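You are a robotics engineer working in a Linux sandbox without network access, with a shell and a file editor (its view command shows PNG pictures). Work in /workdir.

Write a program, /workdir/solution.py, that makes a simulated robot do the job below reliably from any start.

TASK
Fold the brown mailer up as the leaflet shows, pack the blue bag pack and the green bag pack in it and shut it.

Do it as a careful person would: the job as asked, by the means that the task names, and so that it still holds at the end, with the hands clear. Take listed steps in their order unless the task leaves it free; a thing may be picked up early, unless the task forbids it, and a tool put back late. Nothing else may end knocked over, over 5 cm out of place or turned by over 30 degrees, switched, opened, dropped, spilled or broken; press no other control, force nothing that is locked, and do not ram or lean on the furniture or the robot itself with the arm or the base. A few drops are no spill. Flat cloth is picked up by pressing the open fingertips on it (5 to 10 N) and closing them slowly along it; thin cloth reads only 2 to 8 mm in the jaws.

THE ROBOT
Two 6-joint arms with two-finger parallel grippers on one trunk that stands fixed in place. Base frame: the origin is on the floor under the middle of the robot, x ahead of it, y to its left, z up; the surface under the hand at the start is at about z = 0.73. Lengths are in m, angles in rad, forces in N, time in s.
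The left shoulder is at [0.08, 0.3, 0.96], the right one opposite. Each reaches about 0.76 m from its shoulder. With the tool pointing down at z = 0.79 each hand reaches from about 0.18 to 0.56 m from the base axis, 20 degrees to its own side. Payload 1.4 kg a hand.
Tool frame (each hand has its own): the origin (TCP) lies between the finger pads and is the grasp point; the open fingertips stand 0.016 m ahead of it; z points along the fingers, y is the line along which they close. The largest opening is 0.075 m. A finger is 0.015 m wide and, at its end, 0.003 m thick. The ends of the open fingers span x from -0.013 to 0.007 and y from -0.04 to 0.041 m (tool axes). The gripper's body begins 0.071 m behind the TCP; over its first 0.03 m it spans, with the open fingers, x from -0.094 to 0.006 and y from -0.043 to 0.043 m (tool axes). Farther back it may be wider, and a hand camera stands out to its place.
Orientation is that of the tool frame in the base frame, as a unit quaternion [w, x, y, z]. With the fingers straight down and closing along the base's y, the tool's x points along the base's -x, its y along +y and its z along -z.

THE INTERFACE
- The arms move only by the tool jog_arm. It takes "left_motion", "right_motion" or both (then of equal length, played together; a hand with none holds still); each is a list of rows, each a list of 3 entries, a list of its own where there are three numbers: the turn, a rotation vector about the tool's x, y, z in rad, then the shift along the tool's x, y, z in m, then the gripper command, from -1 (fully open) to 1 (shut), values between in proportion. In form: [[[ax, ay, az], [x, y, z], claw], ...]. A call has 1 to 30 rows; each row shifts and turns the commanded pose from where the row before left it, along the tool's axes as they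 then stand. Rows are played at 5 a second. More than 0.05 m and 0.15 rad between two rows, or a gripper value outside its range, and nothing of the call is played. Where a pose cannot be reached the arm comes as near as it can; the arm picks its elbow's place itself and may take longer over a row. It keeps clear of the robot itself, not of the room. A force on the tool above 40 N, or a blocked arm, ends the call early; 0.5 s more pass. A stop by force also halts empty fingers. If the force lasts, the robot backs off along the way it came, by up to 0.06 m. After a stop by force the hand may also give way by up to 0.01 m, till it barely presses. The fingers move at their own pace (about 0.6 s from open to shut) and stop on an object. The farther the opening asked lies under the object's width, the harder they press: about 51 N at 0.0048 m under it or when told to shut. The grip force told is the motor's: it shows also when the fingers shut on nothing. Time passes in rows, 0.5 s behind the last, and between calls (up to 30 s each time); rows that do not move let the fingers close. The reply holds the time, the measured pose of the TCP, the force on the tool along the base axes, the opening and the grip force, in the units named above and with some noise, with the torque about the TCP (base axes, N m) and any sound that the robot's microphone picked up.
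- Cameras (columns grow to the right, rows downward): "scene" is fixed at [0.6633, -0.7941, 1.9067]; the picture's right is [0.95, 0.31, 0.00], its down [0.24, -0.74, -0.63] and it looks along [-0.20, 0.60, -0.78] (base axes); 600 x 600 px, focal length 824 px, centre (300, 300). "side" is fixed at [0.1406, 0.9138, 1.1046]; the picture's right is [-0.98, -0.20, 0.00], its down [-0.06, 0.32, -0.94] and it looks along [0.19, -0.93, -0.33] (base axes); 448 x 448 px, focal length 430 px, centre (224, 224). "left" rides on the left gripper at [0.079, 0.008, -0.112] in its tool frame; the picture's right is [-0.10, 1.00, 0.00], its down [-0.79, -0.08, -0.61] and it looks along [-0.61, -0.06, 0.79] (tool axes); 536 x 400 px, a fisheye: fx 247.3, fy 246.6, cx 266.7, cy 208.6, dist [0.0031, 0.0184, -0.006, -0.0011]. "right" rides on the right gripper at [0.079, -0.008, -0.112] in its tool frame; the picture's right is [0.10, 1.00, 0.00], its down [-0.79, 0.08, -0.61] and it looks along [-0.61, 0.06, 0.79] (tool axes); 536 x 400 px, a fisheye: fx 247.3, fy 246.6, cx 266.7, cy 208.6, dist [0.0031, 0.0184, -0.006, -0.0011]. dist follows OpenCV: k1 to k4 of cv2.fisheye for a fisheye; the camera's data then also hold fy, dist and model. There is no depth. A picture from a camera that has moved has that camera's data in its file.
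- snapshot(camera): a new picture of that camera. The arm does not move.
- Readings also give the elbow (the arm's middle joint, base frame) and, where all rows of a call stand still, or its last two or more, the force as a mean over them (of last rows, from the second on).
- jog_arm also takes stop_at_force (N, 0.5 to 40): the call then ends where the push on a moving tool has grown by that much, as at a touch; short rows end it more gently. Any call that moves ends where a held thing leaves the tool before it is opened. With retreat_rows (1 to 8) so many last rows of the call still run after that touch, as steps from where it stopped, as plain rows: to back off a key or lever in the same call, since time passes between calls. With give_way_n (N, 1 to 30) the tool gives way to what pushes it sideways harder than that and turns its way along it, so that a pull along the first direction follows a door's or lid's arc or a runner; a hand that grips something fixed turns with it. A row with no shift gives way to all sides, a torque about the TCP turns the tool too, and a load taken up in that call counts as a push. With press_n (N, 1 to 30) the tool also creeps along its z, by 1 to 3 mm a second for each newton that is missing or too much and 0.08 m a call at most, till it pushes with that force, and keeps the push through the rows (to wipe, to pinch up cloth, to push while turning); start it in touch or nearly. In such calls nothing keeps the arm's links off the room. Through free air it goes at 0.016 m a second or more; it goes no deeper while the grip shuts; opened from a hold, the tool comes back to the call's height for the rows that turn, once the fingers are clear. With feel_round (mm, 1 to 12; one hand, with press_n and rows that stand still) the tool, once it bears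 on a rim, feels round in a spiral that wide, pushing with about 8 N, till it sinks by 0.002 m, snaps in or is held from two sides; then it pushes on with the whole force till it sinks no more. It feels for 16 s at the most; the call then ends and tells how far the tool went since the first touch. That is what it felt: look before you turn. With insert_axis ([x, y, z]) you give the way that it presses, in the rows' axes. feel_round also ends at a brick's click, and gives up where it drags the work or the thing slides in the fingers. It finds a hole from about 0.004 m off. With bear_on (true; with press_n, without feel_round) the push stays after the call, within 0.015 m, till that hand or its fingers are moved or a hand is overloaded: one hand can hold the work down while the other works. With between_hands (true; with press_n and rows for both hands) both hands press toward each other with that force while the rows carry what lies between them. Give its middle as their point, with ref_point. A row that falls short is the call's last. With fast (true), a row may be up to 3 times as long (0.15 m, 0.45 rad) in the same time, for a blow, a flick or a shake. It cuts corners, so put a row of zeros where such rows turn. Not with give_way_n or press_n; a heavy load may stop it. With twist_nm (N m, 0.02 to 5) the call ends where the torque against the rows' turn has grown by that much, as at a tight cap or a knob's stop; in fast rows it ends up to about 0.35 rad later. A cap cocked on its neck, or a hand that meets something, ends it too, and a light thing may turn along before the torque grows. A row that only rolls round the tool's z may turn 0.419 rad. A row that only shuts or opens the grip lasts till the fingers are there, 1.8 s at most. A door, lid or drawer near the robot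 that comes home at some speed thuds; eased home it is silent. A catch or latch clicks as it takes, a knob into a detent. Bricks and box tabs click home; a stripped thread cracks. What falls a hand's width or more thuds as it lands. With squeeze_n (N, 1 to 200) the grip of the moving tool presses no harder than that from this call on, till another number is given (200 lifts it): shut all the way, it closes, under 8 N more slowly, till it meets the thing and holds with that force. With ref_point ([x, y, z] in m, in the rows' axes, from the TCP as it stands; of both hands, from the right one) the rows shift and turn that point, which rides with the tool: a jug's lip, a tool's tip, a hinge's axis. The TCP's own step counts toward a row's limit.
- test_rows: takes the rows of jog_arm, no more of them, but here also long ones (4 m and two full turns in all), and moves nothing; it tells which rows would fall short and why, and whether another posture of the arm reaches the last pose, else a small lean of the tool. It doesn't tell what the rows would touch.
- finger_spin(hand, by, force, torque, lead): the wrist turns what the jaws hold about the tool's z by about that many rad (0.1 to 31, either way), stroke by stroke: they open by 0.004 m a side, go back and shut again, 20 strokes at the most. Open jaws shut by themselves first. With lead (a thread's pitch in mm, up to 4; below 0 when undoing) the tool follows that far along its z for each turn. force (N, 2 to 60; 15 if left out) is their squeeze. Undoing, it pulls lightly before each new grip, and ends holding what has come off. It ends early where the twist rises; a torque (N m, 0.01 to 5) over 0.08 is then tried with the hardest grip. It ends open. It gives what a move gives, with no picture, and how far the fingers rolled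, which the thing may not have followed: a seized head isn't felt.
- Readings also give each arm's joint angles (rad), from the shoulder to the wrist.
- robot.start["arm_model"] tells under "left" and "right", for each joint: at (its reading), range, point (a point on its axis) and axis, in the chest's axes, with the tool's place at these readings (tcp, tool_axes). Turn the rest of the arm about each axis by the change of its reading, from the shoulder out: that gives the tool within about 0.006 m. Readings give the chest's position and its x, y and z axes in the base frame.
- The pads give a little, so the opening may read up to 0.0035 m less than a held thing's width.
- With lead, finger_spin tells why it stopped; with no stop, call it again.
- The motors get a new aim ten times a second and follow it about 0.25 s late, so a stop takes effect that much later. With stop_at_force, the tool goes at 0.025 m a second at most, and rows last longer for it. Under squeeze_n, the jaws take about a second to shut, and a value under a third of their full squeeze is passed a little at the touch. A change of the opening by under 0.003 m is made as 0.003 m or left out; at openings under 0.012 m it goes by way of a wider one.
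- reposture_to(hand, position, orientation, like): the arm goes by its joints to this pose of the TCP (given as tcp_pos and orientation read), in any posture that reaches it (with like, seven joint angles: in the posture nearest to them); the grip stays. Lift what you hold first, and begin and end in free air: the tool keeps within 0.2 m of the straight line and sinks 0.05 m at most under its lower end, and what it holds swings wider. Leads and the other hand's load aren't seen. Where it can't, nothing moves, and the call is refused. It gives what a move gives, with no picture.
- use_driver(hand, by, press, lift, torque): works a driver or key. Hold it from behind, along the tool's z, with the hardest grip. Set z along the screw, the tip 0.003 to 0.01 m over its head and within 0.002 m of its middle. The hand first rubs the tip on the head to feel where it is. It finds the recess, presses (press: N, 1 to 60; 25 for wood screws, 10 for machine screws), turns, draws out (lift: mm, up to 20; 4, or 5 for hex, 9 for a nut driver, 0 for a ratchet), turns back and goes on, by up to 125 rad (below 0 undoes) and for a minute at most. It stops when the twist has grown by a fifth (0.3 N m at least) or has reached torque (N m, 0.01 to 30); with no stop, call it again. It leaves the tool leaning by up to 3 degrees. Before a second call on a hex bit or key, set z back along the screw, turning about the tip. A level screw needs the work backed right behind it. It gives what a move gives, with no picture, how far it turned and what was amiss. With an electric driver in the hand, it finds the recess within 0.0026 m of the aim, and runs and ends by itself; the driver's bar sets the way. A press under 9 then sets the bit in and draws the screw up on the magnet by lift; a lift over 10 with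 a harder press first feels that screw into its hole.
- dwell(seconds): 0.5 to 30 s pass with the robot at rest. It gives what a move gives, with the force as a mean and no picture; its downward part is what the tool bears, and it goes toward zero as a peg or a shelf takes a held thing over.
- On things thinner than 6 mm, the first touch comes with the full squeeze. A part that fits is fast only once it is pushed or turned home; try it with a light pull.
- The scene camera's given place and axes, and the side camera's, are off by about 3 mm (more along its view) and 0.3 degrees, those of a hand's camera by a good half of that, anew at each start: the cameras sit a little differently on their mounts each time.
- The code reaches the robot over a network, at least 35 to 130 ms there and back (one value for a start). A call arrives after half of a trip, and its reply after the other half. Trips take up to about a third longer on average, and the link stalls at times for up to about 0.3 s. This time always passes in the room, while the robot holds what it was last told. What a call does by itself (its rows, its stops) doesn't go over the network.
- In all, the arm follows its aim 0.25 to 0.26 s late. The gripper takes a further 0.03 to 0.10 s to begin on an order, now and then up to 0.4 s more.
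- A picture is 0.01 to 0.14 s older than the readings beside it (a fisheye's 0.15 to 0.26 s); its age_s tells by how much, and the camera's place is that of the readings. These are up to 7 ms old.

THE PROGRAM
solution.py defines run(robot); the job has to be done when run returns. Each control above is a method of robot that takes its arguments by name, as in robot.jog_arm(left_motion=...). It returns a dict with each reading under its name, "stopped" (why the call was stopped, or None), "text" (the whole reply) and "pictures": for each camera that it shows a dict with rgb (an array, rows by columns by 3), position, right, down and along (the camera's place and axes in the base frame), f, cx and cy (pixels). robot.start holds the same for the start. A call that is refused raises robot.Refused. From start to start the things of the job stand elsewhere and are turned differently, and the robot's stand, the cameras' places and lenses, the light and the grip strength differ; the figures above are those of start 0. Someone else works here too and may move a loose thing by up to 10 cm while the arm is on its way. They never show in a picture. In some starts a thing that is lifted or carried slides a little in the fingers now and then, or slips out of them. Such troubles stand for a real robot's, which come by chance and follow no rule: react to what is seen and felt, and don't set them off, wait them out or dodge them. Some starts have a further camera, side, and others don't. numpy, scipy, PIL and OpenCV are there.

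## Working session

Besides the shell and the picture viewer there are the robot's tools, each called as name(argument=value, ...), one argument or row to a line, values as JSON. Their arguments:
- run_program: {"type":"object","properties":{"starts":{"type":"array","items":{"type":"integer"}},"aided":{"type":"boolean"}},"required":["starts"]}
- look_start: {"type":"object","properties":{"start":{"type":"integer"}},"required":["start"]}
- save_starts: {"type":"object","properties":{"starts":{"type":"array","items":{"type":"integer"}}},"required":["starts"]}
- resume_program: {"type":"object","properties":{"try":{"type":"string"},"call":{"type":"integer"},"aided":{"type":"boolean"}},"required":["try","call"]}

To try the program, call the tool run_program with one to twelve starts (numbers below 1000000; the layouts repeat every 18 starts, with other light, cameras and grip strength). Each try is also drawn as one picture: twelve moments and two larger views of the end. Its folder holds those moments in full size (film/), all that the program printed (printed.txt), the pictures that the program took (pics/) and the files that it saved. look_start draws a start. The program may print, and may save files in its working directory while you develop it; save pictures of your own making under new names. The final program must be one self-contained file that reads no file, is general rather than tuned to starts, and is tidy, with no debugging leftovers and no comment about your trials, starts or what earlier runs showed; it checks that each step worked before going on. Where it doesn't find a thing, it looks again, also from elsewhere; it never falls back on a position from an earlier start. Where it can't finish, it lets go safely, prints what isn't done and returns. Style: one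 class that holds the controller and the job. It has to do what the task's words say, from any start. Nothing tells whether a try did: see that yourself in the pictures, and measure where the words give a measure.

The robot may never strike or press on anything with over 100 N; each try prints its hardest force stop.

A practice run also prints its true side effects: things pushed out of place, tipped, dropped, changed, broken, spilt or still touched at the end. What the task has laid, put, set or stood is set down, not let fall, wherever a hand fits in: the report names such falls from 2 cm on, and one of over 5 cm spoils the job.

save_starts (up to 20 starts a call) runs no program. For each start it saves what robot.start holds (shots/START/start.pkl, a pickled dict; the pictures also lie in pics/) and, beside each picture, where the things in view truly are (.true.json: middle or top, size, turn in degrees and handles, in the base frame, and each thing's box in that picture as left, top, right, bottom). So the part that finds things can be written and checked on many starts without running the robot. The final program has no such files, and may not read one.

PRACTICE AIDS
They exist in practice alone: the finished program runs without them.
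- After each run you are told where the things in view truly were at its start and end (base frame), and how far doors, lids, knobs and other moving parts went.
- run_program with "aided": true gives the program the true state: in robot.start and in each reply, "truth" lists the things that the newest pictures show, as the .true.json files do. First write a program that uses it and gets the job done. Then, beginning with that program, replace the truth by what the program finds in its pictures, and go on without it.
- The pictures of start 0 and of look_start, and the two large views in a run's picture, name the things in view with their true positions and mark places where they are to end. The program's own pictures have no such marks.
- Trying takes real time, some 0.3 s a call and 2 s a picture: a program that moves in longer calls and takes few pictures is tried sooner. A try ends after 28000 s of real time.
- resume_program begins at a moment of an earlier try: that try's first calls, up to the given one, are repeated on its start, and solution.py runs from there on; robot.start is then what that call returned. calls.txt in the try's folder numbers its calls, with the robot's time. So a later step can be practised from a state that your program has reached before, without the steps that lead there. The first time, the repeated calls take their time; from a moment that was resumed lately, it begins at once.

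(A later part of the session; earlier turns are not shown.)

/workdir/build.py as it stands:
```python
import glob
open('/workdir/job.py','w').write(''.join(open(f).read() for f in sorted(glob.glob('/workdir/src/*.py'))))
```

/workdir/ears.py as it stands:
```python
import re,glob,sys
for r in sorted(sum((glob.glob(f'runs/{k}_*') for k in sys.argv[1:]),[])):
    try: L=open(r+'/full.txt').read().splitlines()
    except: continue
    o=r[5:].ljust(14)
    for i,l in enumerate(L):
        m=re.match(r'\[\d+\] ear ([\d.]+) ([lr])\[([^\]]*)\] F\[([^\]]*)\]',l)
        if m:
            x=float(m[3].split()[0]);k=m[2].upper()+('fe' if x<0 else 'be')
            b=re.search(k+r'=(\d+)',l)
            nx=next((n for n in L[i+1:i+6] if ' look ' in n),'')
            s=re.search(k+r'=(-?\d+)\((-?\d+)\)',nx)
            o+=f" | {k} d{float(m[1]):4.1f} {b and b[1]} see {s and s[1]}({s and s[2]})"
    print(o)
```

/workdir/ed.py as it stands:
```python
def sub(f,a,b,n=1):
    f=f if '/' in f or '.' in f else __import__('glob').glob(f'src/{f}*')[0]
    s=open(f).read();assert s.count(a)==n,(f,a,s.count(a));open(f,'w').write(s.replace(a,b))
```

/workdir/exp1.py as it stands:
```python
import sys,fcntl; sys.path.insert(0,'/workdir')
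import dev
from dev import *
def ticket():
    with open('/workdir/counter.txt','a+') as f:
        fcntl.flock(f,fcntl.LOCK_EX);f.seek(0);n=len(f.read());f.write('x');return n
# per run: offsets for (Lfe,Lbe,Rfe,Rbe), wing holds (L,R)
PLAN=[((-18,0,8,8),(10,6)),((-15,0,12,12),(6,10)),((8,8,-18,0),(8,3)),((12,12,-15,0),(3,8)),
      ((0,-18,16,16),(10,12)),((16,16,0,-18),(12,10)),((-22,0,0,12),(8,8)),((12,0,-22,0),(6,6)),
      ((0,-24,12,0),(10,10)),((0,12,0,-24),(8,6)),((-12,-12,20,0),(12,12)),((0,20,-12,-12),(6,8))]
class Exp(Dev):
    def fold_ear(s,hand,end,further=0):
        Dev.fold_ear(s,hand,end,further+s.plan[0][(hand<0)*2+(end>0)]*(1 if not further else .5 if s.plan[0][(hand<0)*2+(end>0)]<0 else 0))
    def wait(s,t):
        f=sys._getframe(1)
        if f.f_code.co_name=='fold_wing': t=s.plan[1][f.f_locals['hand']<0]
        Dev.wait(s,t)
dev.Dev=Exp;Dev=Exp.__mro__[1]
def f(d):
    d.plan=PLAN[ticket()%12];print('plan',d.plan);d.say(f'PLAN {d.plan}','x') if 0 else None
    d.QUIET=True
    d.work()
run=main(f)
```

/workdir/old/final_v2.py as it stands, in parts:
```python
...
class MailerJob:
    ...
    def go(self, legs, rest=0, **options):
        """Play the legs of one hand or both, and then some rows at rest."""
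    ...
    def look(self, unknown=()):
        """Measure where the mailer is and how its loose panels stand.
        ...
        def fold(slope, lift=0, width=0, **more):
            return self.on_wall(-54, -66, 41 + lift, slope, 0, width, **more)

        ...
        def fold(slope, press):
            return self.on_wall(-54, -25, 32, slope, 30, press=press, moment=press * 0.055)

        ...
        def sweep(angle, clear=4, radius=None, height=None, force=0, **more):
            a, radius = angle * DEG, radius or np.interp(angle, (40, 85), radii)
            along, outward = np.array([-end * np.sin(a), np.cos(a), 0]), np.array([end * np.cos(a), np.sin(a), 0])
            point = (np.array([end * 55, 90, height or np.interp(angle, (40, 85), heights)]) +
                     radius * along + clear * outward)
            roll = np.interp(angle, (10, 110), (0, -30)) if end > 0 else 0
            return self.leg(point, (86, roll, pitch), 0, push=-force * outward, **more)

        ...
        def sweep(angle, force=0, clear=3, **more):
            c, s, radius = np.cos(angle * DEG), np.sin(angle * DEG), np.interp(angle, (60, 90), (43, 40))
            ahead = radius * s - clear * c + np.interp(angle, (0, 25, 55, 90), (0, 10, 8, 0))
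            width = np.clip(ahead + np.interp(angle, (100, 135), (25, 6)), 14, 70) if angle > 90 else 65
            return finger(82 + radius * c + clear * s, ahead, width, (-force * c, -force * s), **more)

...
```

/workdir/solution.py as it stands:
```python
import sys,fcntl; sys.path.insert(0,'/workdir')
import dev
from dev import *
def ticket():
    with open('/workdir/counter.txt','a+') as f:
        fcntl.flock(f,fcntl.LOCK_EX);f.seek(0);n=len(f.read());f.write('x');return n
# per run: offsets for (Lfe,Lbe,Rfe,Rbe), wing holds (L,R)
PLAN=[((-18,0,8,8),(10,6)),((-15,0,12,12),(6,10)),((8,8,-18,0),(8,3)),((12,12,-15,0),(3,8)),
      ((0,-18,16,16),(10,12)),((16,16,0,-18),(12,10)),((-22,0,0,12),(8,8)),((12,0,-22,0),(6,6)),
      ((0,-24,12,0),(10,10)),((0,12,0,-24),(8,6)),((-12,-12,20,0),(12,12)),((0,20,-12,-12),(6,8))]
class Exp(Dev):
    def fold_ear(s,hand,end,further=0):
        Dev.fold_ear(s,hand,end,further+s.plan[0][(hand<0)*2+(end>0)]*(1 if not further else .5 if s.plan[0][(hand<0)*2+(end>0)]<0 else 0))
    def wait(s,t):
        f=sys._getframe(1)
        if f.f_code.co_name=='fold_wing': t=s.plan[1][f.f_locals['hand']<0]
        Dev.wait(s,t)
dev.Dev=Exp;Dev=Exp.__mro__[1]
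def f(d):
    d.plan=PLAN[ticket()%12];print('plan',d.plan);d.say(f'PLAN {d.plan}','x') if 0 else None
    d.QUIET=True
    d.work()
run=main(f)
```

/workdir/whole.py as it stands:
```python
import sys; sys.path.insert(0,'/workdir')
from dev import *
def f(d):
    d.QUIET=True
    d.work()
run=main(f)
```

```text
truly, parts that move: brown mailer left front ear turns from 90 (shut) to 0 (open) degrees: -0 at the start, -19.3 to 131.4 on the way, 89.5 at the end; brown mailer left inner wall turns from 90 (shut) to 0 (open) degrees: 0 at the start, 0 to 108.1 on the way, 97.9 at the end; brown mailer left wall top turns from 90 (shut) to 0 (open) degrees: 0 at the start, 0 to 95.9 on the way, 81.3 at the end; brown mailer left outer wall turns from 90 (shut) to 0 (open) degrees: -0 at the start, -0 to 90.4 on the way, 89.6 at the end; brown mailer front wall turns from 90 (shut) to 0 (open) degrees: 0 at the start, 0 to 144.9 on the way, 89.4 at the end; brown mailer left back ear turns from 90 (shut) to 0 (open) degrees: 0 at the start, -27.7 to 145.7 on the way, 89.5 at the end; brown mailer tuck flap turns from 90 (shut) to 0 (open) degrees: -0 at the start, -1.1 to 115.7 on the way, 88 at the end; brown mailer back wall turns from 90 (shut) to 0 (open) degrees: -0 at the start, -0 to 149 on the way, 91 at the end
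plan ((-18, 0, 8, 8), (10, 6))
The mailer is folded, packed and shut.

start 85: the program ran to its end; ended at 1113 s after 406 calls; force stops 0; side effects: none; picture: runs/117_start85/film.png
truly, at the start (base frame, m): brown mailer middle [0.429, -0.093, 0.731], turned 37.0 degrees; blue bag pack middle [0.465, 0.28, 0.738], turned 61.0 degrees; brown mailer inside top [0.427, -0.09, 0.733], turned 37.0 degrees; green bag pack middle [0.364, -0.437, 0.738], turned -19.0 degrees; brown mailer left inner wall middle [0.278, -0.205, 0.731], turned to 0.0 degrees (shut 90.0, open 0.0); brown mailer left wall top middle [0.304, -0.186, 0.731], turned to 0.0 degrees (shut 90.0, open 0.0); brown mailer left front ear middle [0.387, -0.226, 0.731], turned to -0.0 degrees (shut 90.0, open 0.0); brown mailer left outer wall middle [0.33, -0.166, 0.731], turned to -0.0 degrees (shut 90.0, open 0.0); brown mailer left back ear middle [0.289, -0.095, 0.731], turned to 0.0 degrees (shut 90.0, open 0.0); brown mailer front wall middle [0.479, -0.16, 0.731], turned to 0.0 degrees (shut 90.0, open 0.0); brown mailer back wall middle [0.379, -0.026, 0.731], turned to -0.0 degrees (shut 90.0, open 0.0); brown mailer left lid wing middle [0.247, -0.021, 0.731], turned to 0.0 degrees (shut 90.0, open 0.0); brown mailer tuck flap middle [0.284, 0.103, 0.731], turned to -0.0 degrees (shut 90.0, open 0.0); brown mailer lid middle [0.33, 0.04, 0.731], turned to -0.0 degrees (shut 90.0, open 0.0); brown mailer right front ear middle [0.569, -0.091, 0.731], turned to -0.0 degrees (shut 90.0, open 0.0); brown mailer right lid wing middle [0.413, 0.102, 0.731], turned to 0.0 degrees (shut 90.0, open 0.0)
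truly, at the end (base frame, m): brown mailer middle [0.436, -0.085, 0.731], turned 14.0 degrees; blue bag pack middle [0.438, -0.087, 0.741], turned 13.0 degrees; brown mailer inside top [0.435, -0.081, 0.733], turned 14.0 degrees; green bag pack middle [0.439, -0.083, 0.758], turned -167.0 degrees; brown mailer left front ear middle [0.356, -0.136, 0.76], turned to 89.5 degrees (shut 90.0, open 0.0); brown mailer left wall top middle [0.348, -0.107, 0.791], turned to 80.8 degrees (shut 90.0, open 0.0); brown mailer left outer wall middle [0.345, -0.108, 0.761], turned to 89.6 degrees (shut 90.0, open 0.0); brown mailer left inner wall middle [0.352, -0.106, 0.763], turned to 98.5 degrees (shut 90.0, open 0.0); brown mailer left lid wing middle [0.361, -0.103, 0.767], turned to 102.0 degrees (shut 90.0, open 0.0); brown mailer front wall middle [0.449, -0.138, 0.761], turned to 89.4 degrees (shut 90.0, open 0.0); brown mailer tuck flap middle [0.448, -0.135, 0.76], turned to 88.1 degrees (shut 90.0, open 0.0); brown mailer left back ear middle [0.341, -0.078, 0.759], turned to 89.5 degrees (shut 90.0, open 0.0); brown mailer lid middle [0.436, -0.085, 0.788], turned to 91.5 degrees (shut 90.0, open 0.0); brown mailer right front ear middle [0.531, -0.094, 0.76], turned to 89.5 degrees (shut 90.0, open 0.0); brown mailer back wall middle [0.423, -0.033, 0.761], turned to 91.1 degrees (shut 90.0, open 0.0); brown mailer right wall top middle [0.524, -0.064, 0.791], turned to 81.2 degrees (shut 90.0, open 0.0)
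truly, parts that move: brown mailer left inner wall turns from 90 (shut) to 0 (open) degrees: 0 at the start, 0 to 112.8 on the way, 98.5 at the end; brown mailer left wall top turns from 90 (shut) to 0 (open) degrees: 0 at the start, 0 to 95.1 on the way, 80.8 at the end; brown mailer left front ear turns from 90 (shut) to 0 (open) degrees: -0 at the start, -19.1 to 131.1 on the way, 89.5 at the end; brown mailer left outer wall turns from 90 (shut) to 0 (open) degrees: -0 at the start, -0 to 90.4 on the way, 89.6 at the end; brown mailer left back ear turns from 90 (shut) to 0 (open) degrees: 0 at the start, -26.6 to 150.9 on the way, 89.5 at the end; brown mailer front wall turns from 90 (shut) to 0 (open) degrees: 0 at the start, 0 to 144.8 on the way, 89.4 at the end; brown mailer back wall turns from 90 (shut) to 0 (open) degrees: -0 at the start, -0 to 148.8 on the way, 91.1 at the end; brown mailer left lid wing turns from 90 (shut) to 0 (open) degrees: 0 at the start, -9.2 to 172 on the way, 102 at the end
plan ((-15, 0, 12, 12), (6, 10))
The mailer is folded, packed and shut.
```

```bash
cd /workdir && cp old/final_v2.py solution.py
python ears.py 117; for r in runs/117_*; do echo $r $(head -1 $r/printed.txt); done
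```

```text
117_start76    | Lfe d 4.0 132 see 88(81) | Lbe d 1.9 138 see 88(84) | Rfe d 5.4 157 see 88(97) | Rbe d 4.8 147 see 88(89)
117_start77    | Lfe d 4.0 149 see 88(91) | Lbe d 4.0 154 see 88(94) | Rfe d 2.9 150 see 88(91) | Rbe d 3.9 127 see 88(77)
117_start78    | Lfe d 3.3 154 see 88(92) | Lbe d 4.8 150 see 88(91) | Rfe d 3.4 122 see 88(73) | Rbe d 4.2 144 see 88(88) | Rfe d 4.9 146 see None(None) | Rbe d10.0 153 see None(None)
117_start79    | Lfe d 3.1 118 see 88(72) | Lbe d 2.9 146 see 88(88) | Rfe d 2.4 138 see 88(84) | Rbe d 3.2 156 see 88(96) | Lfe d 3.4 152 see None(None) | Lbe d 6.3 166 see 88(102) | Lfe d26.6 91 see None(None) | Lfe d29.3 92 see None(None) | Lfe d31.1 94 see None(None)
117_start80    | Lfe d 4.5 147 see 88(89) | Lbe d 3.8 130 see 88(79) | Rfe d 4.1 156 see 88(94) | Rbe d 6.4 161 see 88(98)
117_start81    | Lfe d 3.2 151 see 88(90) | Lbe d 5.7 164 see 88(100) | Rfe d 4.7 150 see 88(91) | Rbe d 2.4 125 see 88(76)
117_start82    | Lfe d 5.2 153 see 88(92) | Lbe d 4.4 150 see 88(91) | Rfe d 1.1 126 see 88(77) | Rbe d 1.8 147 see 88(90)
117_start83    | Lfe d 5.2 155 see 88(93) | Lbe d 6.3 151 see 88(92) | Rfe d 3.0 130 see 88(79) | Rbe d 4.7 149 see 88(91)
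117_start84    | Lfe d 3.2 129 see 88(78) | Lbe d 3.0 143 see 88(87) | Rfe d 3.8 153 see 88(91) | Rbe d 6.2 153 see 88(92)
117_start85    | Lfe d 3.0 129 see 88(78) | Lbe d 2.1 148 see 88(90) | Rfe d 4.2 154 see 88(91) | Rbe d 3.8 150 see 88(91)
117_start93    | Lfe d 6.2 149 see 88(91) | Lbe d 4.7 156 see 88(96) | Rfe d 4.4 139 see 88(84) | Rbe d 2.3 137 see 90(83)
117_start95    | Lfe d 2.7 150 see 88(92) | Lbe d 3.0 124 see 88(75) | Rfe d 2.8 154 see 88(92) | Rbe d 5.6 148 see 89(90)
runs/117_start76 plan ((-12, -12, 20, 0), (12, 12))
runs/117_start77 plan ((0, 12, 0, -24), (8, 6))
runs/117_start78 plan ((12, 0, -22, 0), (6, 6))
runs/117_start79 plan ((-22, 0, 0, 12), (8, 8))
runs/117_start80 plan ((0, -18, 16, 16), (10, 12))
runs/117_start81 plan ((16, 16, 0, -18), (12, 10))
runs/117_start82 plan ((8, 8, -18, 0), (8, 3))
runs/117_start83 plan ((12, 12, -15, 0), (3, 8))
runs/117_start84 plan ((-18, 0, 8, 8), (10, 6))
runs/117_start85 plan ((-15, 0, 12, 12), (6, 10))
runs/117_start93 plan ((0, 20, -12, -12), (6, 8))
runs/117_start95 plan ((0, -24, 12, 0), (10, 10))
```

```bash
cd /workdir && for s in 79 81; do echo == $s; awk '/MARK fold_ear-11/{p=1} p' runs/117_start$s/full.txt | grep -v '^TIGHT' | cut -c1-250 | head -70; done
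```

```text
== 79
MARK fold_ear-11 197 t=634.4
[199] nudged r[58.3 74.4 30.1] F[ 5.3  1.3 -3.4] w0.0 | [432   3   1] z0 t1 back=92 front=90 Lbe=88 Lfe=72 Rbe=96 Rfe=84
[203] look [437.9   1.9   0.2] 0.62 297 err [ 5.9 -1.1 -0.8] t0 back=90(89) Lfe=88(72)
[206] under r[-11.6 191.5  24.6] F[ 3.7  2.3 -1.9] w0.0 | [427  12   0] z0 t0 back=88 front=90 Lbe=88 Lfe=72 Rbe=96 Rfe=84 Ri=7 Ro=13 Rt=7
[207] up r[-4.  83.5 99.5] F[-3.5  4.5  1.7] w30.7 | [427  12   1] z-0 t0 back=88 front=90 Lbe=88 Lfe=72 Rbe=96 Rfe=90 Ri=12 Ro=90 Rt=14
[210] over r[-2.9 74.2 34. ] F[-5.  -1.5 11.7] w19.4 | [427  12   1] z-0 t0 back=88 front=90 Lbe=88 Lfe=72 Rbe=90 Rfe=89 Ri=62 Ro=89 Rt=98
[211] squeezed r[-2.  79.6 22.6] F[ 6.2 -6.7 -4.6] w8.7 | [428  10   0] z0 t1 back=86 front=89 Lbe=88 Lfe=72 Rbe=90 Rfe=90 Ri=109 Ro=90 Rt=71
SOUND 212 click, click
[213] stroked r[-5.1 84.   5.5] F[ 1.2 -0.9 14.1] w9.6 | [428  10   0] z-0 t0 back=88 front=89 Lbe=88 Lfe=72 Rbe=90 Rfe=90 Ri=100 Ro=90 Rt=81
[218] look [430.6   7.1  -1.7] 0.56 257 err [6.6 1.1 0.3] t0 back=90(88) Lfe=88(72) Ro=88(90)
MARK roll_side-1 218 t=679.6
[224] look [424.3   6.   -0.8] 0.69 529 err [ 0.3 -1.   0.2] t0 back=89(88) Lfe=88(72)
[227] grip front wall r[-53.   48.   31.1] F[-2.   2.6  1.3] w2.3 | [426   7  -1] z2 t1 back=88 front=91 Lbe=88 Lfe=72 Rbe=90 Rfe=90 Ri=98 Ro=90 Rt=81
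[232] look [430.3  -1.4  -0.6] 0.92 274 err [ 0.3 -1.4 -0.6] t0 back=89(88) Lfe=88(72)
[235] under l[-10.6 192.5  23.2] F[ 5.   2.7 -3. ] w0.0 | [428  -5  -1] z0 t0 back=88 front=89 Lbe=88 Lfe=72 Li=8 Lo=12 Lt=9 Rbe=90 Rfe=90 Ri=98 Ro=90 Rt=81
[236] up l[-9.3 78.2 95.6] F[-2.4  3.6  0.8] w31.0 | [428  -5  -1] z0 t0 back=88 front=89 Lbe=88 Lfe=72 Li=8? Lt=9? Rbe=90 Rfe=90 Ri=98 Ro=90 Rt=81
[239] over l[-14.   97.9  17.2] F[ 0.3 -3.   3.1] w16.8 | [428  -5  -1] z0 t0 back=88? front=89 Lbe=88 Lfe=67 Lt=28 Rbe=90 Rfe=90 Ri=98 Ro=90 Rt=81
[240] squeezed l[-10.8  87.   13.3] F[ 3.9 -4.9 -7.6] w2.0 | [428  -5  -1] z0 t0 back=88 front=90 Lbe=88 Lfe=90 Lt=28 Rbe=90 Rfe=90 Ri=98 Ro=90 Rt=81
[240] WITHDRAW the rolled side is not in the jaws
[260] look [428.3 -10.1  -1.9] 0.64 478 err [-1.7 -4.1 -0.9] t0 back=88(88) Lfe=88(72) Lo=13(0) Lt=2(28)
[263] grip front wall r[-52.9  47.3  30.7] F[-3.4  2.9  1.8] w2.3 | [430  -5  -2] z0 t1 back=88 front=90 Lbe=88 Lfe=72 Lt=28? Rbe=90 Rfe=90 Ri=98 Ro=90 Rt=81
[268] look [428.3   1.7  -0.5] 0.72 259 err [-2.7 -4.3 -0.5] t0 back=88(88) Lfe=88(72) Lo=13(0) Lt=2(28)
[270] ear 3.4 l[-33.5  70.2  18.3] F[ 5.   1.5 -2.9] w0.0 | [431   6   0] z0 t0 back=88 front=90 Lbe=88 Lfe=152 Lt=28 Rbe=90 Rfe=90 Ri=98 Ro=90 Rt=81
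[275] look [430.3   4.4   0.1] 0.80 303 err [-0.7 -1.6  0.1] t0 back=88(88) Lo=13(0) Lt=2(28)
[277] ear 6.3 l[43.1 63.6 25.7] F[-5.   2.2  2.5] w0.0 | [431   6   0] z0 t0 back=88 front=90 Lbe=166 Lfe=92 Lt=23 Rbe=90 Rfe=90 Ri=98 Ro=90 Rt=81
[282] look [431.    4.3   0.3] 0.74 304 err [ 0.  -2.7  0.3] t0 back=89(88) Lbe=88(102) Lo=13(-0) Lt=2(23)
[285] under l[-11.8 190.6  24.6] F[ 3.3  1.4 -2.5] w0.0 | [426  -3  -1] z0 t0 back=88 front=90 Lbe=102 Lfe=92 Lo=3 Lt=30 Rbe=90 Rfe=90 Ri=98 Ro=90 Rt=81
[286] up l[-6.5 88.1 96.1] F[-2.4  3.6  1.6] w31.3 | [427  -3  -1] z0 t0 back=88? front=90 Lbe=102 Lfe=92 Li=11 Lo=35 Lt=77 Rbe=90 Rfe=90 Ri=98 Ro=90 Rt=81
[289] over l[-17.2  94.3  27.3] F[-9.2 -3.  17.9] w19.4 | [427  -3  -1] z0 t0 back=88? front=90 Lbe=102 Lfe=88 Li=2 Lt=150 Rbe=90 Rfe=90 Ri=98 Ro=90 Rt=81
[290] squeezed l[-0.2 85.6 24.4] F[ 2.8 -4.6  0.1] w2.0 | [429  -2  -2] z0 t0 back=88? front=90 Lbe=102 Lfe=88 Lt=85 Rbe=90 Rfe=90 Ri=98 Ro=90 Rt=81
[290] WITHDRAW the rolled side is not in the jaws
[310] look [429.   -1.1  -2.8] 0.53 478 err [-1.  -2.1 -0.8] t0 back=89(88) Lbe=88(102) Lo=20(0) Lt=2(85)
[313] grip front wall r[-53.8  47.7  30.8] F[-1.9  1.3  0.9] w2.3 | [431   0  -3] z0 t1 back=88 front=90 Lbe=102 Lfe=88 Lt=85? Rbe=90 Rfe=90 Ri=98 Ro=90 Rt=81
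[318] look [428.9  -2.2  -0.9] 0.71 254 err [-2.1 -3.2 -0.9] t0 back=88(88) Lbe=88(102) Lo=20(0) Lt=2(85)
[320] ear 26.6 l[-53.7  81.4  10.1] F[ 3.5  4.3 -1.6] w0.0 | [441  -4  -5] z0 t0 back=89 front=90 Lbe=102 Lfe=91 Li=2 Lt=105 Rbe=90 Rfe=90 Ri=98 Ro=90 Rt=81
[320] WITHDRAW the ear does not give way
[340] look [458.7  -8.5  -7.1] 0.61 431 err [-0.3  0.5 -1.1] t0 back=89(89) Lbe=88(102) Lo=21(1) Lt=2(76)
[343] grip front wall r[-53.3  44.6  30.5] F[-1.4  1.   1.5] w2.3 | [461 -10  -7] z0 t0 back=89 front=88 Lbe=101 Lfe=91 Lt=76? Rbe=90 Rfe=90 Ri=98 Ro=90 Rt=81
[348] look [427.2  -2.3  -0.4] 0.77 260 err [-0.8 -0.3 -0.4] t0 back=89(89) Lbe=88(101) Lo=21(1) Lt=2(76)
[350] ear 29.3 l[-57.7  79.6   8.4] F[ 3.9  4.7 -2.2] w0.0 | [436  -6  -5] z0 t0 back=89 front=89 Lbe=101 Lfe=92 Li=2 Lt=107 Rbe=90 Rfe=90 Ri=98 Ro=90 Rt=81
[350] WITHDRAW the ear does not give way
[370] look [449.8  -4.2  -5.9] 0.61 440 err [-0.2  0.8 -0.9] t0 back=89(89) Lbe=88(101) Lo=21(1) Lt=2(70)
[373] grip front wall r[-51.7  44.3  32.3] F[-3.9  2.   0.5] w2.3 | [454  -5  -7] z0 t0 back=89 front=88 Lbe=101 Lfe=92 Lt=70? Rbe=90 Rfe=90 Ri=98 Ro=90 Rt=81
[378] look [427.8  -5.5  -0.7] 0.70 260 err [-1.2 -2.5 -0.7] t0 back=89(89) Lbe=88(101) Lo=21(1) Lt=2(70)
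[380] ear 31.1 l[-59.7  80.7   7.7] F[ 3.6  5.  -2.7] w0.0 | [437  -7  -5] z0 t0 back=89 front=89 Lbe=101 Lfe=94 Li=2 Lt=108 Rbe=90 Rfe=90 Ri=98 Ro=90 Rt=81
[380] WITHDRAW the ear does not give way
[400] look [451.5  -8.   -5.9] 0.59 440 err [ 0.5  1.  -0.9] t0 back=89(89) Lbe=88(101) Lo=22(1) Lt=2(74)
[400] WITHDRAW a panel does not stay folded
== 81
MARK fold_ear-11 198 t=638.0
[200] nudged r[60.7 75.4 32.2] F[ 6.2  0.6 -3.5] w0.0 | [428   9   0] z2 t3 back=93 front=92 Lbe=100 Lfe=90 Rbe=76 Rfe=91
[204] look [433.3   2.    0.2] 0.90 329 err [ 4.3 -7.   0.2] t0 back=88(89) Lbe=88(100) Rbe=88(76)
[207] under r[-13.2 189.8  24.5] F[ 5.5  3.  -2.6] w0.0 | [423  17   0] z0 t0 back=88 front=90 Lbe=100 Lfe=90 Rbe=76 Rfe=91 Ri=7 Ro=14 Rt=8
[208] up r[-6.4 85.1 97.2] F[-3.2  4.2  2.8] w30.7 | [423  17   0] z-0 t0 back=81 front=90 Lbe=100 Lfe=90 Rbe=90 Rfe=91 Ri=13 Ro=90 Rt=15
[211] over r[-9.5 86.2 20.5] F[-0.8 -3.5  3.6] w17.0 | [423  17   0] z-0 t0 back=82 front=90 Lbe=100 Lfe=90 Rbe=90 Rfe=90 Ri=112 Ro=90 Rt=68
[212] squeezed r[-9.2 84.5 17.2] F[ 3.7 -6.4 -0.2] w8.5 | [421  14   0] z0 t0 back=82 front=90 Lbe=100 Lfe=90 Rbe=90 Rfe=90 Ri=116 Ro=90 Rt=64
[214] stroked r[-14.9  86.6   2.9] F[-0.7 -1.3 15.6] w9.6 | [421  14   0] z-0 t0 back=82 front=90 Lbe=100 Lfe=90 Rbe=90 Rfe=90 Ri=114 Ro=90 Rt=65
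[218] stroked r[-15.6  89.5  12.5] F[-6.1 -0.  27.1] w8.9 | [418  12  -1] z-0 t0 back=82 front=90 Lbe=100 Lfe=90 Rbe=90 Rfe=90 Ri=117 Ro=90 Rt=63
[222] stroked r[-13.9  89.6  14.2] F[-6.2  2.  28.9] w8.9 | [418  13   0] z-0 t0 back=82 front=88 Lbe=100 Lfe=90 Rbe=90 Rfe=90 Ri=116 Ro=90 Rt=64
[226] stroked r[-12.6  89.2  12.3] F[-4.6  0.6 24.7] w8.9 | [417  13   0] z-0 t0 back=82 front=91 Lbe=100 Lfe=90 Rbe=90 Rfe=90 Ri=116 Ro=90 Rt=64
[230] stroked r[-11.8  89.3  11.5] F[-5.1  1.4 25.1] w8.9 | [416  13   0] z-0 t0 back=82 front=87 Lbe=100 Lfe=90 Rbe=90 Rfe=90 Ri=116 Ro=90 Rt=64
[232] WITHDRAW the tabs do not click
[252] look [421.3   3.5  -0.8] 0.88 521 err [ 5.3 -7.5  0.2] t0 back=81(82) Lbe=88(100) Ro=50(51)
[255] grip front wall l[-51.9  46.8  32.5] F[-1.9  2.6  1.1] w2.2 | [422  12   0] z0 t0 back=81 front=89 Lbe=100 Lfe=90 Rbe=80 Rfe=90 Ri=72 Ro=51? Rt=36?
[260] look [435.1  -0.2   0.2] 0.91 260 err [ 5.1 -7.2  0.2] t0 back=81(81) Lbe=88(100)
[262] nudged r[68.5 79.2 33.8] F[ 8.2  1.4 -2.9] w0.0 | [427   5  -2] z2 t2 back=81 front=92 Lbe=100 Lfe=90 Rbe=80 Rfe=90 Ri=72 Ro=53 Rt=35
[266] look [432.   -1.6  -1.6] 0.87 316 err [ 5.  -7.6  0.4] t0 back=80(81) Lbe=88(100)
[268] nudged r[71.2 80.4 31.9] F[ 8.2  0.3 -3.5] w0.0 | [425   4  -3] z2 t2 back=80 front=92 Lbe=100 Lfe=90 Rbe=79 Rfe=90 Ri=72 Ro=52 Rt=35
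[272] look [430.6  -2.3  -2.1] 0.75 316 err [ 4.6 -7.3 -0.1] t0 back=80(80) Lbe=88(100)
[275] astride r[-9.7 64.3 55.8] F[-3.4  4.9  2.6] w65.9 | [427   6  -1] z0 t0 back=79 front=86 Lbe=100 Lfe=90 Rbe=89 Rfe=90 Ri=72 Ro=89 Rt=35
[277] over r[-10.8  91.   20.7] F[-0.7 -3.1  3.7] w17.0 | [427   7  -1] z-0 t0 back=81 front=86 Lbe=100 Lfe=90 Rbe=90 Rfe=90 Ri=119 Ro=90 Rt=60
[278] squeezed r[-6.7 86.7 17.5] F[ 5.4 -6.4 -4.4] w8.1 | [427   7  -1] z0 t0 back=81 front=86 Lbe=100 Lfe=90 Rbe=90 Rfe=90 Ri=121 Ro=90 Rt=58
[280] stroked r[-10.6  89.9   4.3] F[ 1.  -0.4 17.3] w9.2 | [426   7  -1] z-0 t0 back=81 front=86 Lbe=100 Lfe=90 Rbe=90 Rfe=90 Ri=118 Ro=90 Rt=62
[284] stroked r[-14.3  91.1  14.7] F[-6.9  1.1 29.7] w8.5 | [423   7  -1] z-0 t0 back=81 front=87 Lbe=100 Lfe=90 Rbe=90 Rfe=90 Ri=119 Ro=90 Rt=61
[288] stroked r[-11.5  91.2  15.7] F[-6.8  2.8 30.9] w8.9 | [422   8  -1] z-0 t0 back=81 front=87 Lbe=100 Lfe=90 Rbe=90 Rfe=90 Ri=117 Ro=90 Rt=63
[292] stroked r[-12.2  91.3  12.8] F[-7.3  1.7 30.2] w8.9 | [421   7  -2] z-0 t0 back=81 front=90 Lbe=100 Lfe=90 Rbe=90 Rfe=90 Ri=116 Ro=90 Rt=64
[296] stroked r[-10.7  90.6  15.2] F[-7.5  1.8 30.5] w8.9 | [420   8  -1] z-0 t0 back=82 front=86 Lbe=100 Lfe=90 Rbe=90 Rfe=90 Ri=117 Ro=90 Rt=63
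[298] WITHDRAW the tabs do not click
[318] look [422.3  -3.9  -2.1] 0.88 532 err [ 5.3 -7.9 -0.1] t0 back=81(81) Lbe=88(100) Ro=49(51)
[321] grip front wall l[-54.5  47.8  31. ] F[-2.4  3.3  1. ] w2.2 | [421   4  -2] z0 t0 back=81 front=89 Lbe=100 Lfe=90 Rbe=79 Rfe=90 Ri=72 Ro=51? Rt=36?
[326] look [434.    0.2   0. ] 0.82 287 err [ 5.  -6.8  0. ] t0 back=80(81) Lbe=88(100)
[328] nudged r[68.9 78.2 33.6] F[ 8.2  0.3 -3.3] w0.0 | [426   6  -2] z2 t3 back=81 front=92 Lbe=100 Lfe=90 Rbe=80 Rfe=90 Ri=72 Ro=53 Rt=35
[332] look [431.2  -1.2  -1.5] 0.78 313 err [ 4.2 -7.2  0.5] t0 back=80(80) Lbe=88(100)
[334] nudged r[70.9 80.  33.8] F[ 7.5  0.2 -2.2] w0.0 | [424   5  -3] z2 t2 back=80 front=92 Lbe=100 Lfe=90 Rbe=79 Rfe=90 Ri=72 Ro=52 Rt=35
[338] look [430.   -1.2  -1.9] 0.87 307 err [ 5.  -7.2  0.1] t0 back=80(80) Lbe=88(100)
[341] astride r[-9.8 63.5 56.8] F[-2.9  4.   1.7] w65.9 | [426   9  -1] z-0 t0 back=79 front=87 Lbe=100 Lfe=90 Rbe=89 Rfe=90 Ri=72 Ro=86 Rt=35
[343] over r[-8.7 90.  20.6] F[-0.8 -3.7  3.7] w17.4 | [426   9  -1] z-0 t0 back=81 front=87 Lbe=100 Lfe=90 Rbe=90 Rfe=90 Ri=120 Ro=90 Rt=58
[344] squeezed r[-8.7 88.6 14.7] F[ 4.8 -7.4 -6.2] w8.1 | [424   8  -1] z0 t0 back=81 front=87 Lbe=100 Lfe=90 Rbe=90 Rfe=90 Ri=122 Ro=90 Rt=58
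[346] stroked r[-10.7  88.9   6.1] F[ 1.1 -1.2 18. ] w9.6 | [424   8  -1] z-0 t0 back=81 front=87 Lbe=100 Lfe=90 Rbe=90 Rfe=90 Ri=119 Ro=90 Rt=61
[350] stroked r[-15.6  91.3   9.6] F[-6.6  0.6 28.4] w8.5 | [421   7  -1] z-0 t0 back=81 front=88 Lbe=100 Lfe=90 Rbe=90 Rfe=90 Ri=118 Ro=90 Rt=62
[354] stroked r[-12.6  90.3  14.4] F[-6.2  2.3 30.3] w8.9 | [421   8   0] z-0 t0 back=81 front=87 Lbe=100 Lfe=90 Rbe=90 Rfe=90 Ri=117 Ro=90 Rt=62
[358] stroked r[-11.9  91.4  12. ] F[-7.4  1.8 28.5] w8.9 | [420   8  -1] z-0 t0 back=81 front=91 Lbe=100 Lfe=90 Rbe=90 Rfe=90 Ri=116 Ro=90 Rt=63
[362] stroked r[-11.3  90.5  14.8] F[-7.2  1.4 30.4] w8.9 | [419   8  -1] z-0 t0 back=81 front=86 Lbe=100 Lfe=90 Rbe=90 Rfe=90 Ri=116 Ro=90 Rt=63
[364] WITHDRAW the tabs do not click
[384] look [421.4  -2.1  -2.2] 0.90 528 err [ 4.4 -7.1 -0.2] t0 back=81(81) Lbe=88(100) Ro=48(51)
[387] grip front wall l[-54.8  50.3  31.3] F[-2.5  2.4  0.7] w2.2 | [419   5  -2] z0 t0 back=81 front=89 Lbe=100 Lfe=90 Rbe=79 Rfe=90 Ri=72 Ro=51? Rt=36?
[392] look [434.8  -1.1   0.2] 0.86 284 err [ 4.8 -7.1  0.2] t0 back=80(81) Lbe=88(100)
[394] nudged r[67.1 79.4 32. ] F[ 8.7  0.7 -3.2] w0.0 | [426   4  -2] z2 t3 back=80 front=92 Lbe=100 Lfe=90 Rbe=80 Rfe=90 Ri=72 Ro=53 Rt=35
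[398] look [432.   -2.2  -1.3] 0.87 310 err [ 5.  -7.2 -0.3] t0 back=80(80) Lbe=88(100)
[400] nudged r[70.6 80.3 32.5] F[ 7.1  0.3 -4.1] w0.0 | [425   3  -3] z2 t2 back=80 front=92 Lbe=100 Lfe=90 Rbe=79 Rfe=90 Ri=72 Ro=52 Rt=35
[404] look [430.9  -2.7  -1.8] 0.86 303 err [ 4.9 -6.7  0.2] t0 back=79(80) Lbe=88(100)
[407] astride r[-9.5 65.  56.8] F[-4.5  4.   1.7] w66.2 | [427   5  -1] z-0 t0 back=79 front=87 Lbe=100 Lfe=90 Rbe=89 Rfe=90 Ri=72 Ro=87 Rt=35
[409] over r[-10.8  92.   15.1] F[-0.7 -4.5  3.6] w17.0 | [427   6  -1] z-0 t0 back=81 front=87 Lbe=100 Lfe=90 Rbe=90 Rfe=90 Ri=120 Ro=90 Rt=59
[410] squeezed r[-10.2  90.1  11.5] F[ 4.6 -7.2 -6.9] w8.1 | [425   5  -1] z-0 t0 back=81 front=87 Lbe=100 Lfe=90 Rbe=90 Rfe=90 Ri=121 Ro=90 Rt=58
[412] stroked r[-9.7 92.5  4.4] F[-0.8 -0.3 19.7] w9.6 | [424   5  -1] z-0 t0 back=81 front=87 Lbe=100 Lfe=90 Rbe=90 Rfe=90 Ri=119 Ro=90 Rt=61
[416] stroked r[-12.4  92.4  12.6] F[-7.5  1.5 30.8] w8.9 | [422   5  -1] z-0 t0 back=81 front=88 Lbe=100 Lfe=90 Rbe=90 Rfe=90 Ri=117 Ro=90 Rt=63
[420] stroked r[-10.1  91.5  12.5] F[-6.5  1.3 29. ] w8.9 | [421   6   0] z-0 t0 back=81 front=87 Lbe=100 Lfe=90 Rbe=90 Rfe=90 Ri=116 Ro=90 Rt=63
[424] stroked r[-13.1  92.2  10. ] F[-7.1  1.4 29.2] w8.9 | [419   5  -1] z-0 t0 back=81 front=91 Lbe=100 Lfe=90 Rbe=90 Rfe=90 Ri=116 Ro=90 Rt=64
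[428] stroked r[-10.9  92.4  12.5] F[-8.4  1.4 30.3] w8.9 | [419   5  -1] z-0 t0 back=82 front=86 Lbe=100 Lfe=90 Rbe=90 Rfe=90 Ri=116 Ro=90 Rt=64
[430] WITHDRAW the tabs do not click
[450] look [421.9  -5.1  -1.7] 0.87 525 err [ 4.9 -8.1  0.3] t0 back=81(81) Lbe=88(100) Ro=50(52)
[453] grip front wall l[-52.7  50.   32.2] F[-4.2  3.2  0.7] w2.2 | [422   3  -1] z0 t0 back=81 front=89 Lbe=100 Lfe=90 Rbe=79 Rfe=90 Ri=72 Ro=52? Rt=36?
[458] look [436.6  -0.5   0.2] 0.82 274 err [ 4.6 -7.5  0.2] t0 back=81(81) Lbe=88(100)
[460] nudged r[68.6 82.  33.7] F[ 8.2  0.8 -2.3] w0.0 | [429   6  -1] z2 t3 back=81 front=92 Lbe=100 Lfe=90 Rbe=80 Rfe=90 Ri=72 Ro=52 Rt=35
[464] look [434.3  -1.7  -1.1] 0.73 318 err [ 4.3 -7.7 -0.1] t0 back=80(81) Lbe=88(100)
[466] nudged r[69.  82.8 32.2] F[ 7.7  0.4 -3.3] w0.0 | [426   4  -3] z2 t3 back=80 front=92 Lbe=100 Lfe=90 Rbe=79 Rfe=90 Ri=72 Ro=52 Rt=35
[470] look [432.9  -2.   -1.7] 0.91 319 err [ 4.9 -7.   0.3] t0 back=80(80) Lbe=88(100)
[473] astride r[-11.7  67.4  56.2] F[-4.3  3.6  2.7] w66.2 | [429   6  -1] z0 t0 back=79 front=86 Lbe=100 Lfe=90 Rbe=88 Rfe=90 Ri=72 Ro=83 Rt=35
[475] over r[-10.2  92.1  16.8] F[-1.9 -2.8  4.1] w17.8 | [429   6  -1] z-0 t0 back=80 front=86 Lbe=100 Lfe=90 Rbe=90 Rfe=90 Ri=121 Ro=90 Rt=56
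```

```bash
cd /workdir && for s in 78; do echo == $s; awk '/MARK fold_ear-11/{p=1} /MARK roll_side-1/{p=0} p' runs/117_start$s/full.txt | grep -v '^TIGHT' | cut -c1-220 | head -30; done; echo == 77;  awk '/MARK fold_ear-11/{p=1} /MARK roll_side-1/{p=0} p' runs/117_start77/full.txt | grep -v '^TIGHT' | cut -c1-220 | head -30; for s in 77 83; do grep -B4 -A3 '^STOP' runs/117_start$s/full.txt | cut -c1-220; done
```

```text
== 78
MARK fold_ear-11 193 t=625.2
[195] nudged r[61.6 74.  34.8] F[ 6.   1.2 -3.1] w0.0 | [428   2   0] z2 t3 back=92 front=92 Lbe=91 Lfe=92 Rbe=88 Rfe=73
[199] look [429.9   2.4  -0.5] 0.96 312 err [ 1.9  0.4 -0.5] t0 back=89(89) Rfe=88(73)
[202] under r[-10.5 191.2  24. ] F[ 3.7  3.2 -2.1] w0.0 | [425  11   1] z0 t0 back=89 front=90 Lbe=91 Lfe=92 Rbe=88 Rfe=73 Ri=7 Ro=12 Rt=8
[203] up r[-9.5 79.4 97.3] F[-4.1  2.6  0. ] w31.2 | [425  11   1] z0 t0 back=88 front=89 Lbe=91 Lfe=92 Rbe=88 Rfe=73 Ri=7? Rt=23
[206] over r[-13.5  94.2  18.9] F[-0.3 -3.6  3.5] w17.4 | [425  11   1] z0 t0 back=88 front=90 Lbe=91 Lfe=92 Rbe=88 Rfe=65 Rt=23
[207] squeezed r[-13.3  83.6  13.4] F[ 2.4 -7.2 -7.9] w2.1 | [423   8   0] z0 t0 back=88 front=90 Lbe=91 Lfe=92 Rbe=88 Rfe=90 Rt=23
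[207] WITHDRAW the rolled side is not in the jaws
[227] look [427.5   8.3   0.3] 0.92 519 err [2.5 0.3 0.3] t0 back=87(88) Rfe=88(73) Ro=10(0) Rt=0(23)
[230] grip front wall l[-54.4  47.6  34.5] F[-2.3  1.9  2.3] w2.4 | [427   8   1] z0 t0 back=87 front=88 Lbe=91 Lfe=92 Rbe=88 Rfe=73 Rt=23?
[235] look [431.6   1.2   0.5] 0.89 284 err [ 2.6 -0.8 -0.5] t0 back=86(87) Rfe=88(73) Rt=0(23)
[237] ear 4.9 r[-34.   69.   20.5] F[ 4.9  0.7 -2.8] w0.0 | [429   2   1] z0 t0 back=87 front=90 Lbe=91 Lfe=92 Rbe=88 Rfe=146 Rt=23
[242] look [430.    1.7   0. ] 0.90 328 err [ 1.  -0.3 -1. ] t0 back=86(87) Rt=0(23)
[244] ear 10.0 r[45.5 60.6 28.4] F[-4.3  2.5  2.8] w0.0 | [429   1   1] z0 t0 back=75 front=90 Lbe=91 Lfe=92 Rbe=153 Rfe=89 Rt=23
[249] look [430.8   1.7   0.4] 0.87 348 err [ 1.8  0.7 -0.6] t0 back=73(74) Ro=10(0) Rt=0(23)
[251] nudged r[62.5 71.6 34.3] F[ 7.  -0.7 -3.3] w0.0 | [429   1   0] z2 t3 back=92 front=92 Lbe=91 Lfe=92 Rbe=92 Rfe=89 Rt=23
[255] look [429.8   1.   -0.1] 0.91 320 err [ 0.8  0.  -1.1] t0 back=89(89) Rt=0(23)
[258] under r[-11.1 189.4  25. ] F[ 4.   2.4 -2.2] w0.0 | [428   8   0] z0 t0 back=89 front=88 Lbe=91 Lfe=92 Rbe=92 Rfe=89 Ro=6 Rt=28
[259] up r[ -6.8  80.6 100.3] F[-3.6  3.9  0.4] w30.6 | [428   8   0] z0 t0 back=89? front=88 Lbe=91 Lfe=92 Rbe=92 Rfe=89 Ri=9 Ro=75 Rt=50
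[262] over r[-5.2 77.4 32.7] F[-6.2 -4.1 14.5] w18.9 | [428   8   0] z-0 t0 back=91 front=88 Lbe=91 Lfe=92 Rbe=89 Rfe=89 Ri=63 Ro=89 Rt=98
[263] squeezed r[-3.3 82.5 21.3] F[ 4.6 -6.2 -5. ] w8.4 | [430   8   0] z0 t0 back=91 front=88 Lbe=91 Lfe=92 Rbe=90 Rfe=90 Ri=112 Ro=90 Rt=68
SOUND 264 click, click
[265] stroked r[-11.2  82.7   3.5] F[ 2.7 -2.5 14.3] w9.6 | [429   8   0] z-0 t0 back=91 front=88 Lbe=91 Lfe=92 Rbe=90 Rfe=90 Ri=100 Ro=90 Rt=81
[270] look [429.1   5.1  -1.5] 0.94 262 err [ 3.1  0.1 -0.5] t0 back=91(91) Ro=92(90)
== 77
MARK fold_ear-11 212 t=659.1
[214] nudged r[62.  74.1 32.3] F[ 5.2  1.3 -3.8] w0.0 | [426   1   0] z4 t3 back=92 front=92 Lbe=94 Lfe=91 Rbe=77 Rfe=91
[218] look [431.1   4.    0.5] 0.90 323 err [5.1 3.  0.5] t0 back=88(89) Rbe=88(77)
[221] under r[-10.7 190.6  24.5] F[ 4.   2.4 -2.8] w0.0 | [425   8   0] z0 t0 back=88 front=89 Lbe=94 Lfe=91 Rbe=77 Rfe=91 Ri=7 Ro=14 Rt=8
[222] up r[-5.6 86.2 98.5] F[-3.   4.6  2.4] w30.8 | [425   8   0] z0 t0 back=88? front=89 Lbe=94 Lfe=91 Rbe=90 Rfe=91 Ri=13 Ro=90 Rt=17
[225] over r[-6.9 83.4 22.9] F[-0.6 -3.3  4.4] w16.8 | [425   8   0] z-0 t0 back=82 front=89 Lbe=94 Lfe=91 Rbe=89 Rfe=89 Ri=97 Ro=89 Rt=74
[226] squeezed r[-6.3 85.7 19.4] F[ 4.  -6.4 -2.9] w8.6 | [425   8   0] z0 t0 back=82 front=88 Lbe=94 Lfe=91 Rbe=90 Rfe=90 Ri=108 Ro=90 Rt=72
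[228] stroked r[-9.8 86.9  4. ] F[ 0.6 -0.1 15.2] w9.4 | [425   8   0] z-0 t0 back=82 front=88 Lbe=94 Lfe=91 Rbe=90 Rfe=90 Ri=106 Ro=90 Rt=74
[232] stroked r[-12.2  91.2  12.2] F[-4.5  0.9 26.4] w8.6 | [423   5   0] z-0 t0 back=82 front=89 Lbe=94 Lfe=91 Rbe=90 Rfe=90 Ri=112 Ro=90 Rt=68
[236] stroked r[-11.7  90.8  14.3] F[-6.5  1.8 27.9] w9.0 | [423   5   0] z-0 t0 back=82 front=86 Lbe=94 Lfe=91 Rbe=90 Rfe=90 Ri=110 Ro=90 Rt=70
[240] stroked r[-11.7  91.2  15.1] F[-6.6  1.5 27.7] w9.0 | [423   5  -1] z-0 t0 back=82 front=90 Lbe=94 Lfe=91 Rbe=90 Rfe=90 Ri=107 Ro=90 Rt=74
[244] stroked r[-10.9  91.   15.5] F[-6.4  1.7 27.9] w9.0 | [423   5   0] z-0 t0 back=83 front=85 Lbe=94 Lfe=91 Rbe=90 Rfe=90 Ri=102 Ro=90 Rt=78
[246] WITHDRAW the tabs do not click
[266] look [429.    5.4  -0.3] 0.91 495 err [4.  1.4 0.7] t0 back=82(83) Ro=95(90)
[269] grip front wall l[-55.8  46.1  33.1] F[-4.   3.3  2. ] w2.3 | [426   4   0] z0 t0 back=83 front=88 Lbe=94 Lfe=91 Rbe=90? Rfe=90 Ri=104 Ro=90? Rt=74
[274] look [431.7   1.8   0.7] 0.88 257 err [4.7 1.8 0.7] t0 back=82(83)
[276] nudged r[65.9 75.9 29.6] F[ 7.   0.5 -3.5] w0.0 | [426  -1   0] z2 t2 back=88 front=91 Lbe=94 Lfe=91 Rbe=90 Rfe=90 Ri=104 Ro=90 Rt=74
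[280] look [433.2   1.   -0. ] 0.90 280 err [ 7.2  2.  -0. ] t0 back=88(88)
[282] squeezed r[-12.3  90.3  13.2] F[ 4.9 -5.  -6. ] w8.6 | [426   0   0] z0 t0 back=88 front=87 Lbe=94 Lfe=91 Rbe=90 Rfe=90 Ri=108 Ro=90 Rt=72
[284] stroked r[-14.2  92.9   3.6] F[-1.1 -0.3 17.9] w9.4 | [426   0   0] z-0 t0 back=88 front=86 Lbe=94 Lfe=91 Rbe=90 Rfe=90 Ri=107 Ro=90 Rt=73
SOUND 287 click, click
[288] stroked r[-13.5  92.9  16.1] F[-6.2  2.4 28.8] w9.0 | [425   0   0] z-0 t0 back=87 front=86 Lbe=94 Lfe=91 Rbe=90 Rfe=90 Ri=100 Ro=90 Rt=80
[293] look [430.4   1.4   0. ] 0.90 285 err [5.4 1.4 0. ] t0 back=88(88) Ro=90(90)
[33] gripped r[301.4 302.3   1.7] F[ 2.7 -2.2  2.3] w54.2 | [ 353  128 -128] z-0 t0 
[34] aside r[440.6 409.5   2.1] F[-0.7 -0.3  5.3] w54.2 | [ 353  128 -128] z-0 t0 
[36] laid green [ 403. -471.    0.] 0.78 err [ 5. -1.  1.]
[38] blank [ 356.2  129.2 -128.2] 0.96 134 err [ 3.2  1.2 -0.2]
STOP 40 stopped in row 19 (right hand): the force on the tool passed its limit at 40 N (the readings are from after the stop); the commanded pose is now the measured one []
[40] WITHDRAW stopped in row 19 (right hand): the force on the tool passed its limit at 40 N (the readings are from after the stop)
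[58] look [ 373.1  112.8 -117.6] 0.94 535 err [3.1 0.8 0.4] t0 
[60] blank [ 373.7  113.2 -117.7] 0.95 130 err [3.7 1.2 0.3]
[212] look [433.8  -4.4   0.8] 0.85 280 err [-4.2 -6.4  0.8] t0 back=88(88)
[215] under l[-12.8 191.1  24.1] F[ 4.2  2.2 -2.4] w0.0 | [437  -5   0] z0 t1 back=88 front=90 Lbe=92 Lfe=92 Li=6 Lo=14 Lt=7 Rbe=90 Rfe=90 Ri=98 Ro=90 Rt=81
[216] up l[-9.6 85.9 98.5] F[-4.4  4.8  1.5] w30.7 | [437  -5   0] z-0 t0 back=88? front=90 Lbe=92 Lfe=92 Li=13 Lo=90 Lt=16 Rbe=90 Rfe=90 Ri=98 Ro=90 Rt=81
[219] over l[-6.1 80.4 35.4] F[-4.7 -3.1 13.8] w18.1 | [437  -5   0] z-0 t0 back=88? front=90 Lbe=89 Lfe=89 Li=65 Lo=89 Lt=96 Rbe=90 Rfe=90 Ri=98 Ro=90 Rt=81
STOP 220 stopped in row 14 (right hand): the force on the tool passed its limit at 40 N (the readings are from after the stop); the commanded pose is now the measured one []
[220] WITHDRAW stopped in row 14 (right hand): the force on the tool passed its limit at 40 N (the readings are from after the stop)
[242] look [432.1  -7.6   1.6] 0.74 433 err [-5.9 -4.6  0.6] t0 back=88(88) Lo=94(90)
[245] grip front wall r[-56.1  46.1  32. ] F[-2.2  1.7  1.2] w2.4 | [440  -3   1] z0 t0 back=88 front=89 Lbe=90? Lfe=90 Li=103 Lo=90? Lt=76 Rbe=90 Rfe=90 Ri=98 Ro=90 Rt=81
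```

```bash
cd /workdir && for r in runs/117_*; do echo $r $(head -1 $r/printed.txt | sed 's/.*), (/(/') $(grep ' pressed ' $r/full.txt | grep -oE '(Lw|Rw)=[0-9]+') $(grep -E 'look.*(Lw|Rw)=' $r/full.txt | grep -oE '(Lw|Rw)=[0-9]+\([0-9]+\)' | head -2); done
```

```text
runs/117_start76 (12, 12)) Lw=103 Rw=103 Lw=103(103) Rw=103(103)
runs/117_start77 (8, 6)) Lw=103 Rw=102 Lw=105(103) Rw=103(102)
runs/117_start78 (6, 6)) Lw=102 Rw=102 Lw=103(102) Rw=103(102)
runs/117_start79 (8, 8))
runs/117_start80 (10, 12)) Lw=103 Rw=103 Lw=103(103) Rw=103(103)
runs/117_start81 (12, 10))
runs/117_start82 (8, 3)) Lw=103 Rw=100 Lw=103(103) Rw=103(100)
runs/117_start83 (3, 8)) Lw=100 Rw=103 Lw=101(100) Rw=103(103)
runs/117_start84 (10, 6)) Lw=103 Rw=102 Lw=103(103) Rw=103(102)
runs/117_start85 (6, 10)) Lw=102 Rw=103 Lw=103(102) Rw=104(103)
runs/117_start93 (6, 8)) Lw=102 Rw=103 Lw=103(102) Rw=103(103)
runs/117_start95 (10, 10)) Lw=103 Rw=103 Lw=103(103) Rw=103(103)
```

```bash
cd /workdir && python - <<'E'
from ed import sub
sub('6_sides','def fold_ear(self, hand, end, further=0):','def fold_ear(self, hand, end):')
sub('6_sides','np.linspace(10, 144 + 4 * end + further, 11)','np.linspace(10, 152, 12)')
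sub('6_sides','''        if self.attempt and self.angle['outer', hand] < 40:
            for end in (-1, 1):
                self.fold_ear(hand, end, 3 + 3 * self.attempt)
                self.look()
''','''        if self.attempt == 1 and self.angle['outer', hand] < 40:
            self.fold_ear(hand, -1)
            self.look()
''')
sub('6_sides','An ear that stands out over the flap keeps it down, so the ears are bent further if it did not rise.','A front ear that stands out over the flap keeps it down, so that ear is bent again if the flap did not rise.')
sub('7_lid','''        self.wait(20)
        self.go({hand: [sweep(angle, rows=3)''','''        self.wait(0.5)
        self.go({hand: [sweep(angle, rows=3)''')
sub('7_lid',"self.fold({('wing', hand): 103}, 15, self.fold_wing, hand)","self.fold({('wing', hand): 97}, 9, self.fold_wing, hand)")
E
python build.py; cp whole.py solution.py
```

```text
Traceback (most recent call last):
  File "<stdin>", line 16, in <module>
  File "/workdir/ed.py", line 3, in sub
    s=open(f).read();assert s.count(a)==n,(f,a,s.count(a));open(f,'w').write(s.replace(a,b))
                            ^^^^^^^^^^^^^
AssertionError: ('src/7_lid.py', "self.fold({('wing', hand): 103}, 15, self.fold_wing, hand)", 0)
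```

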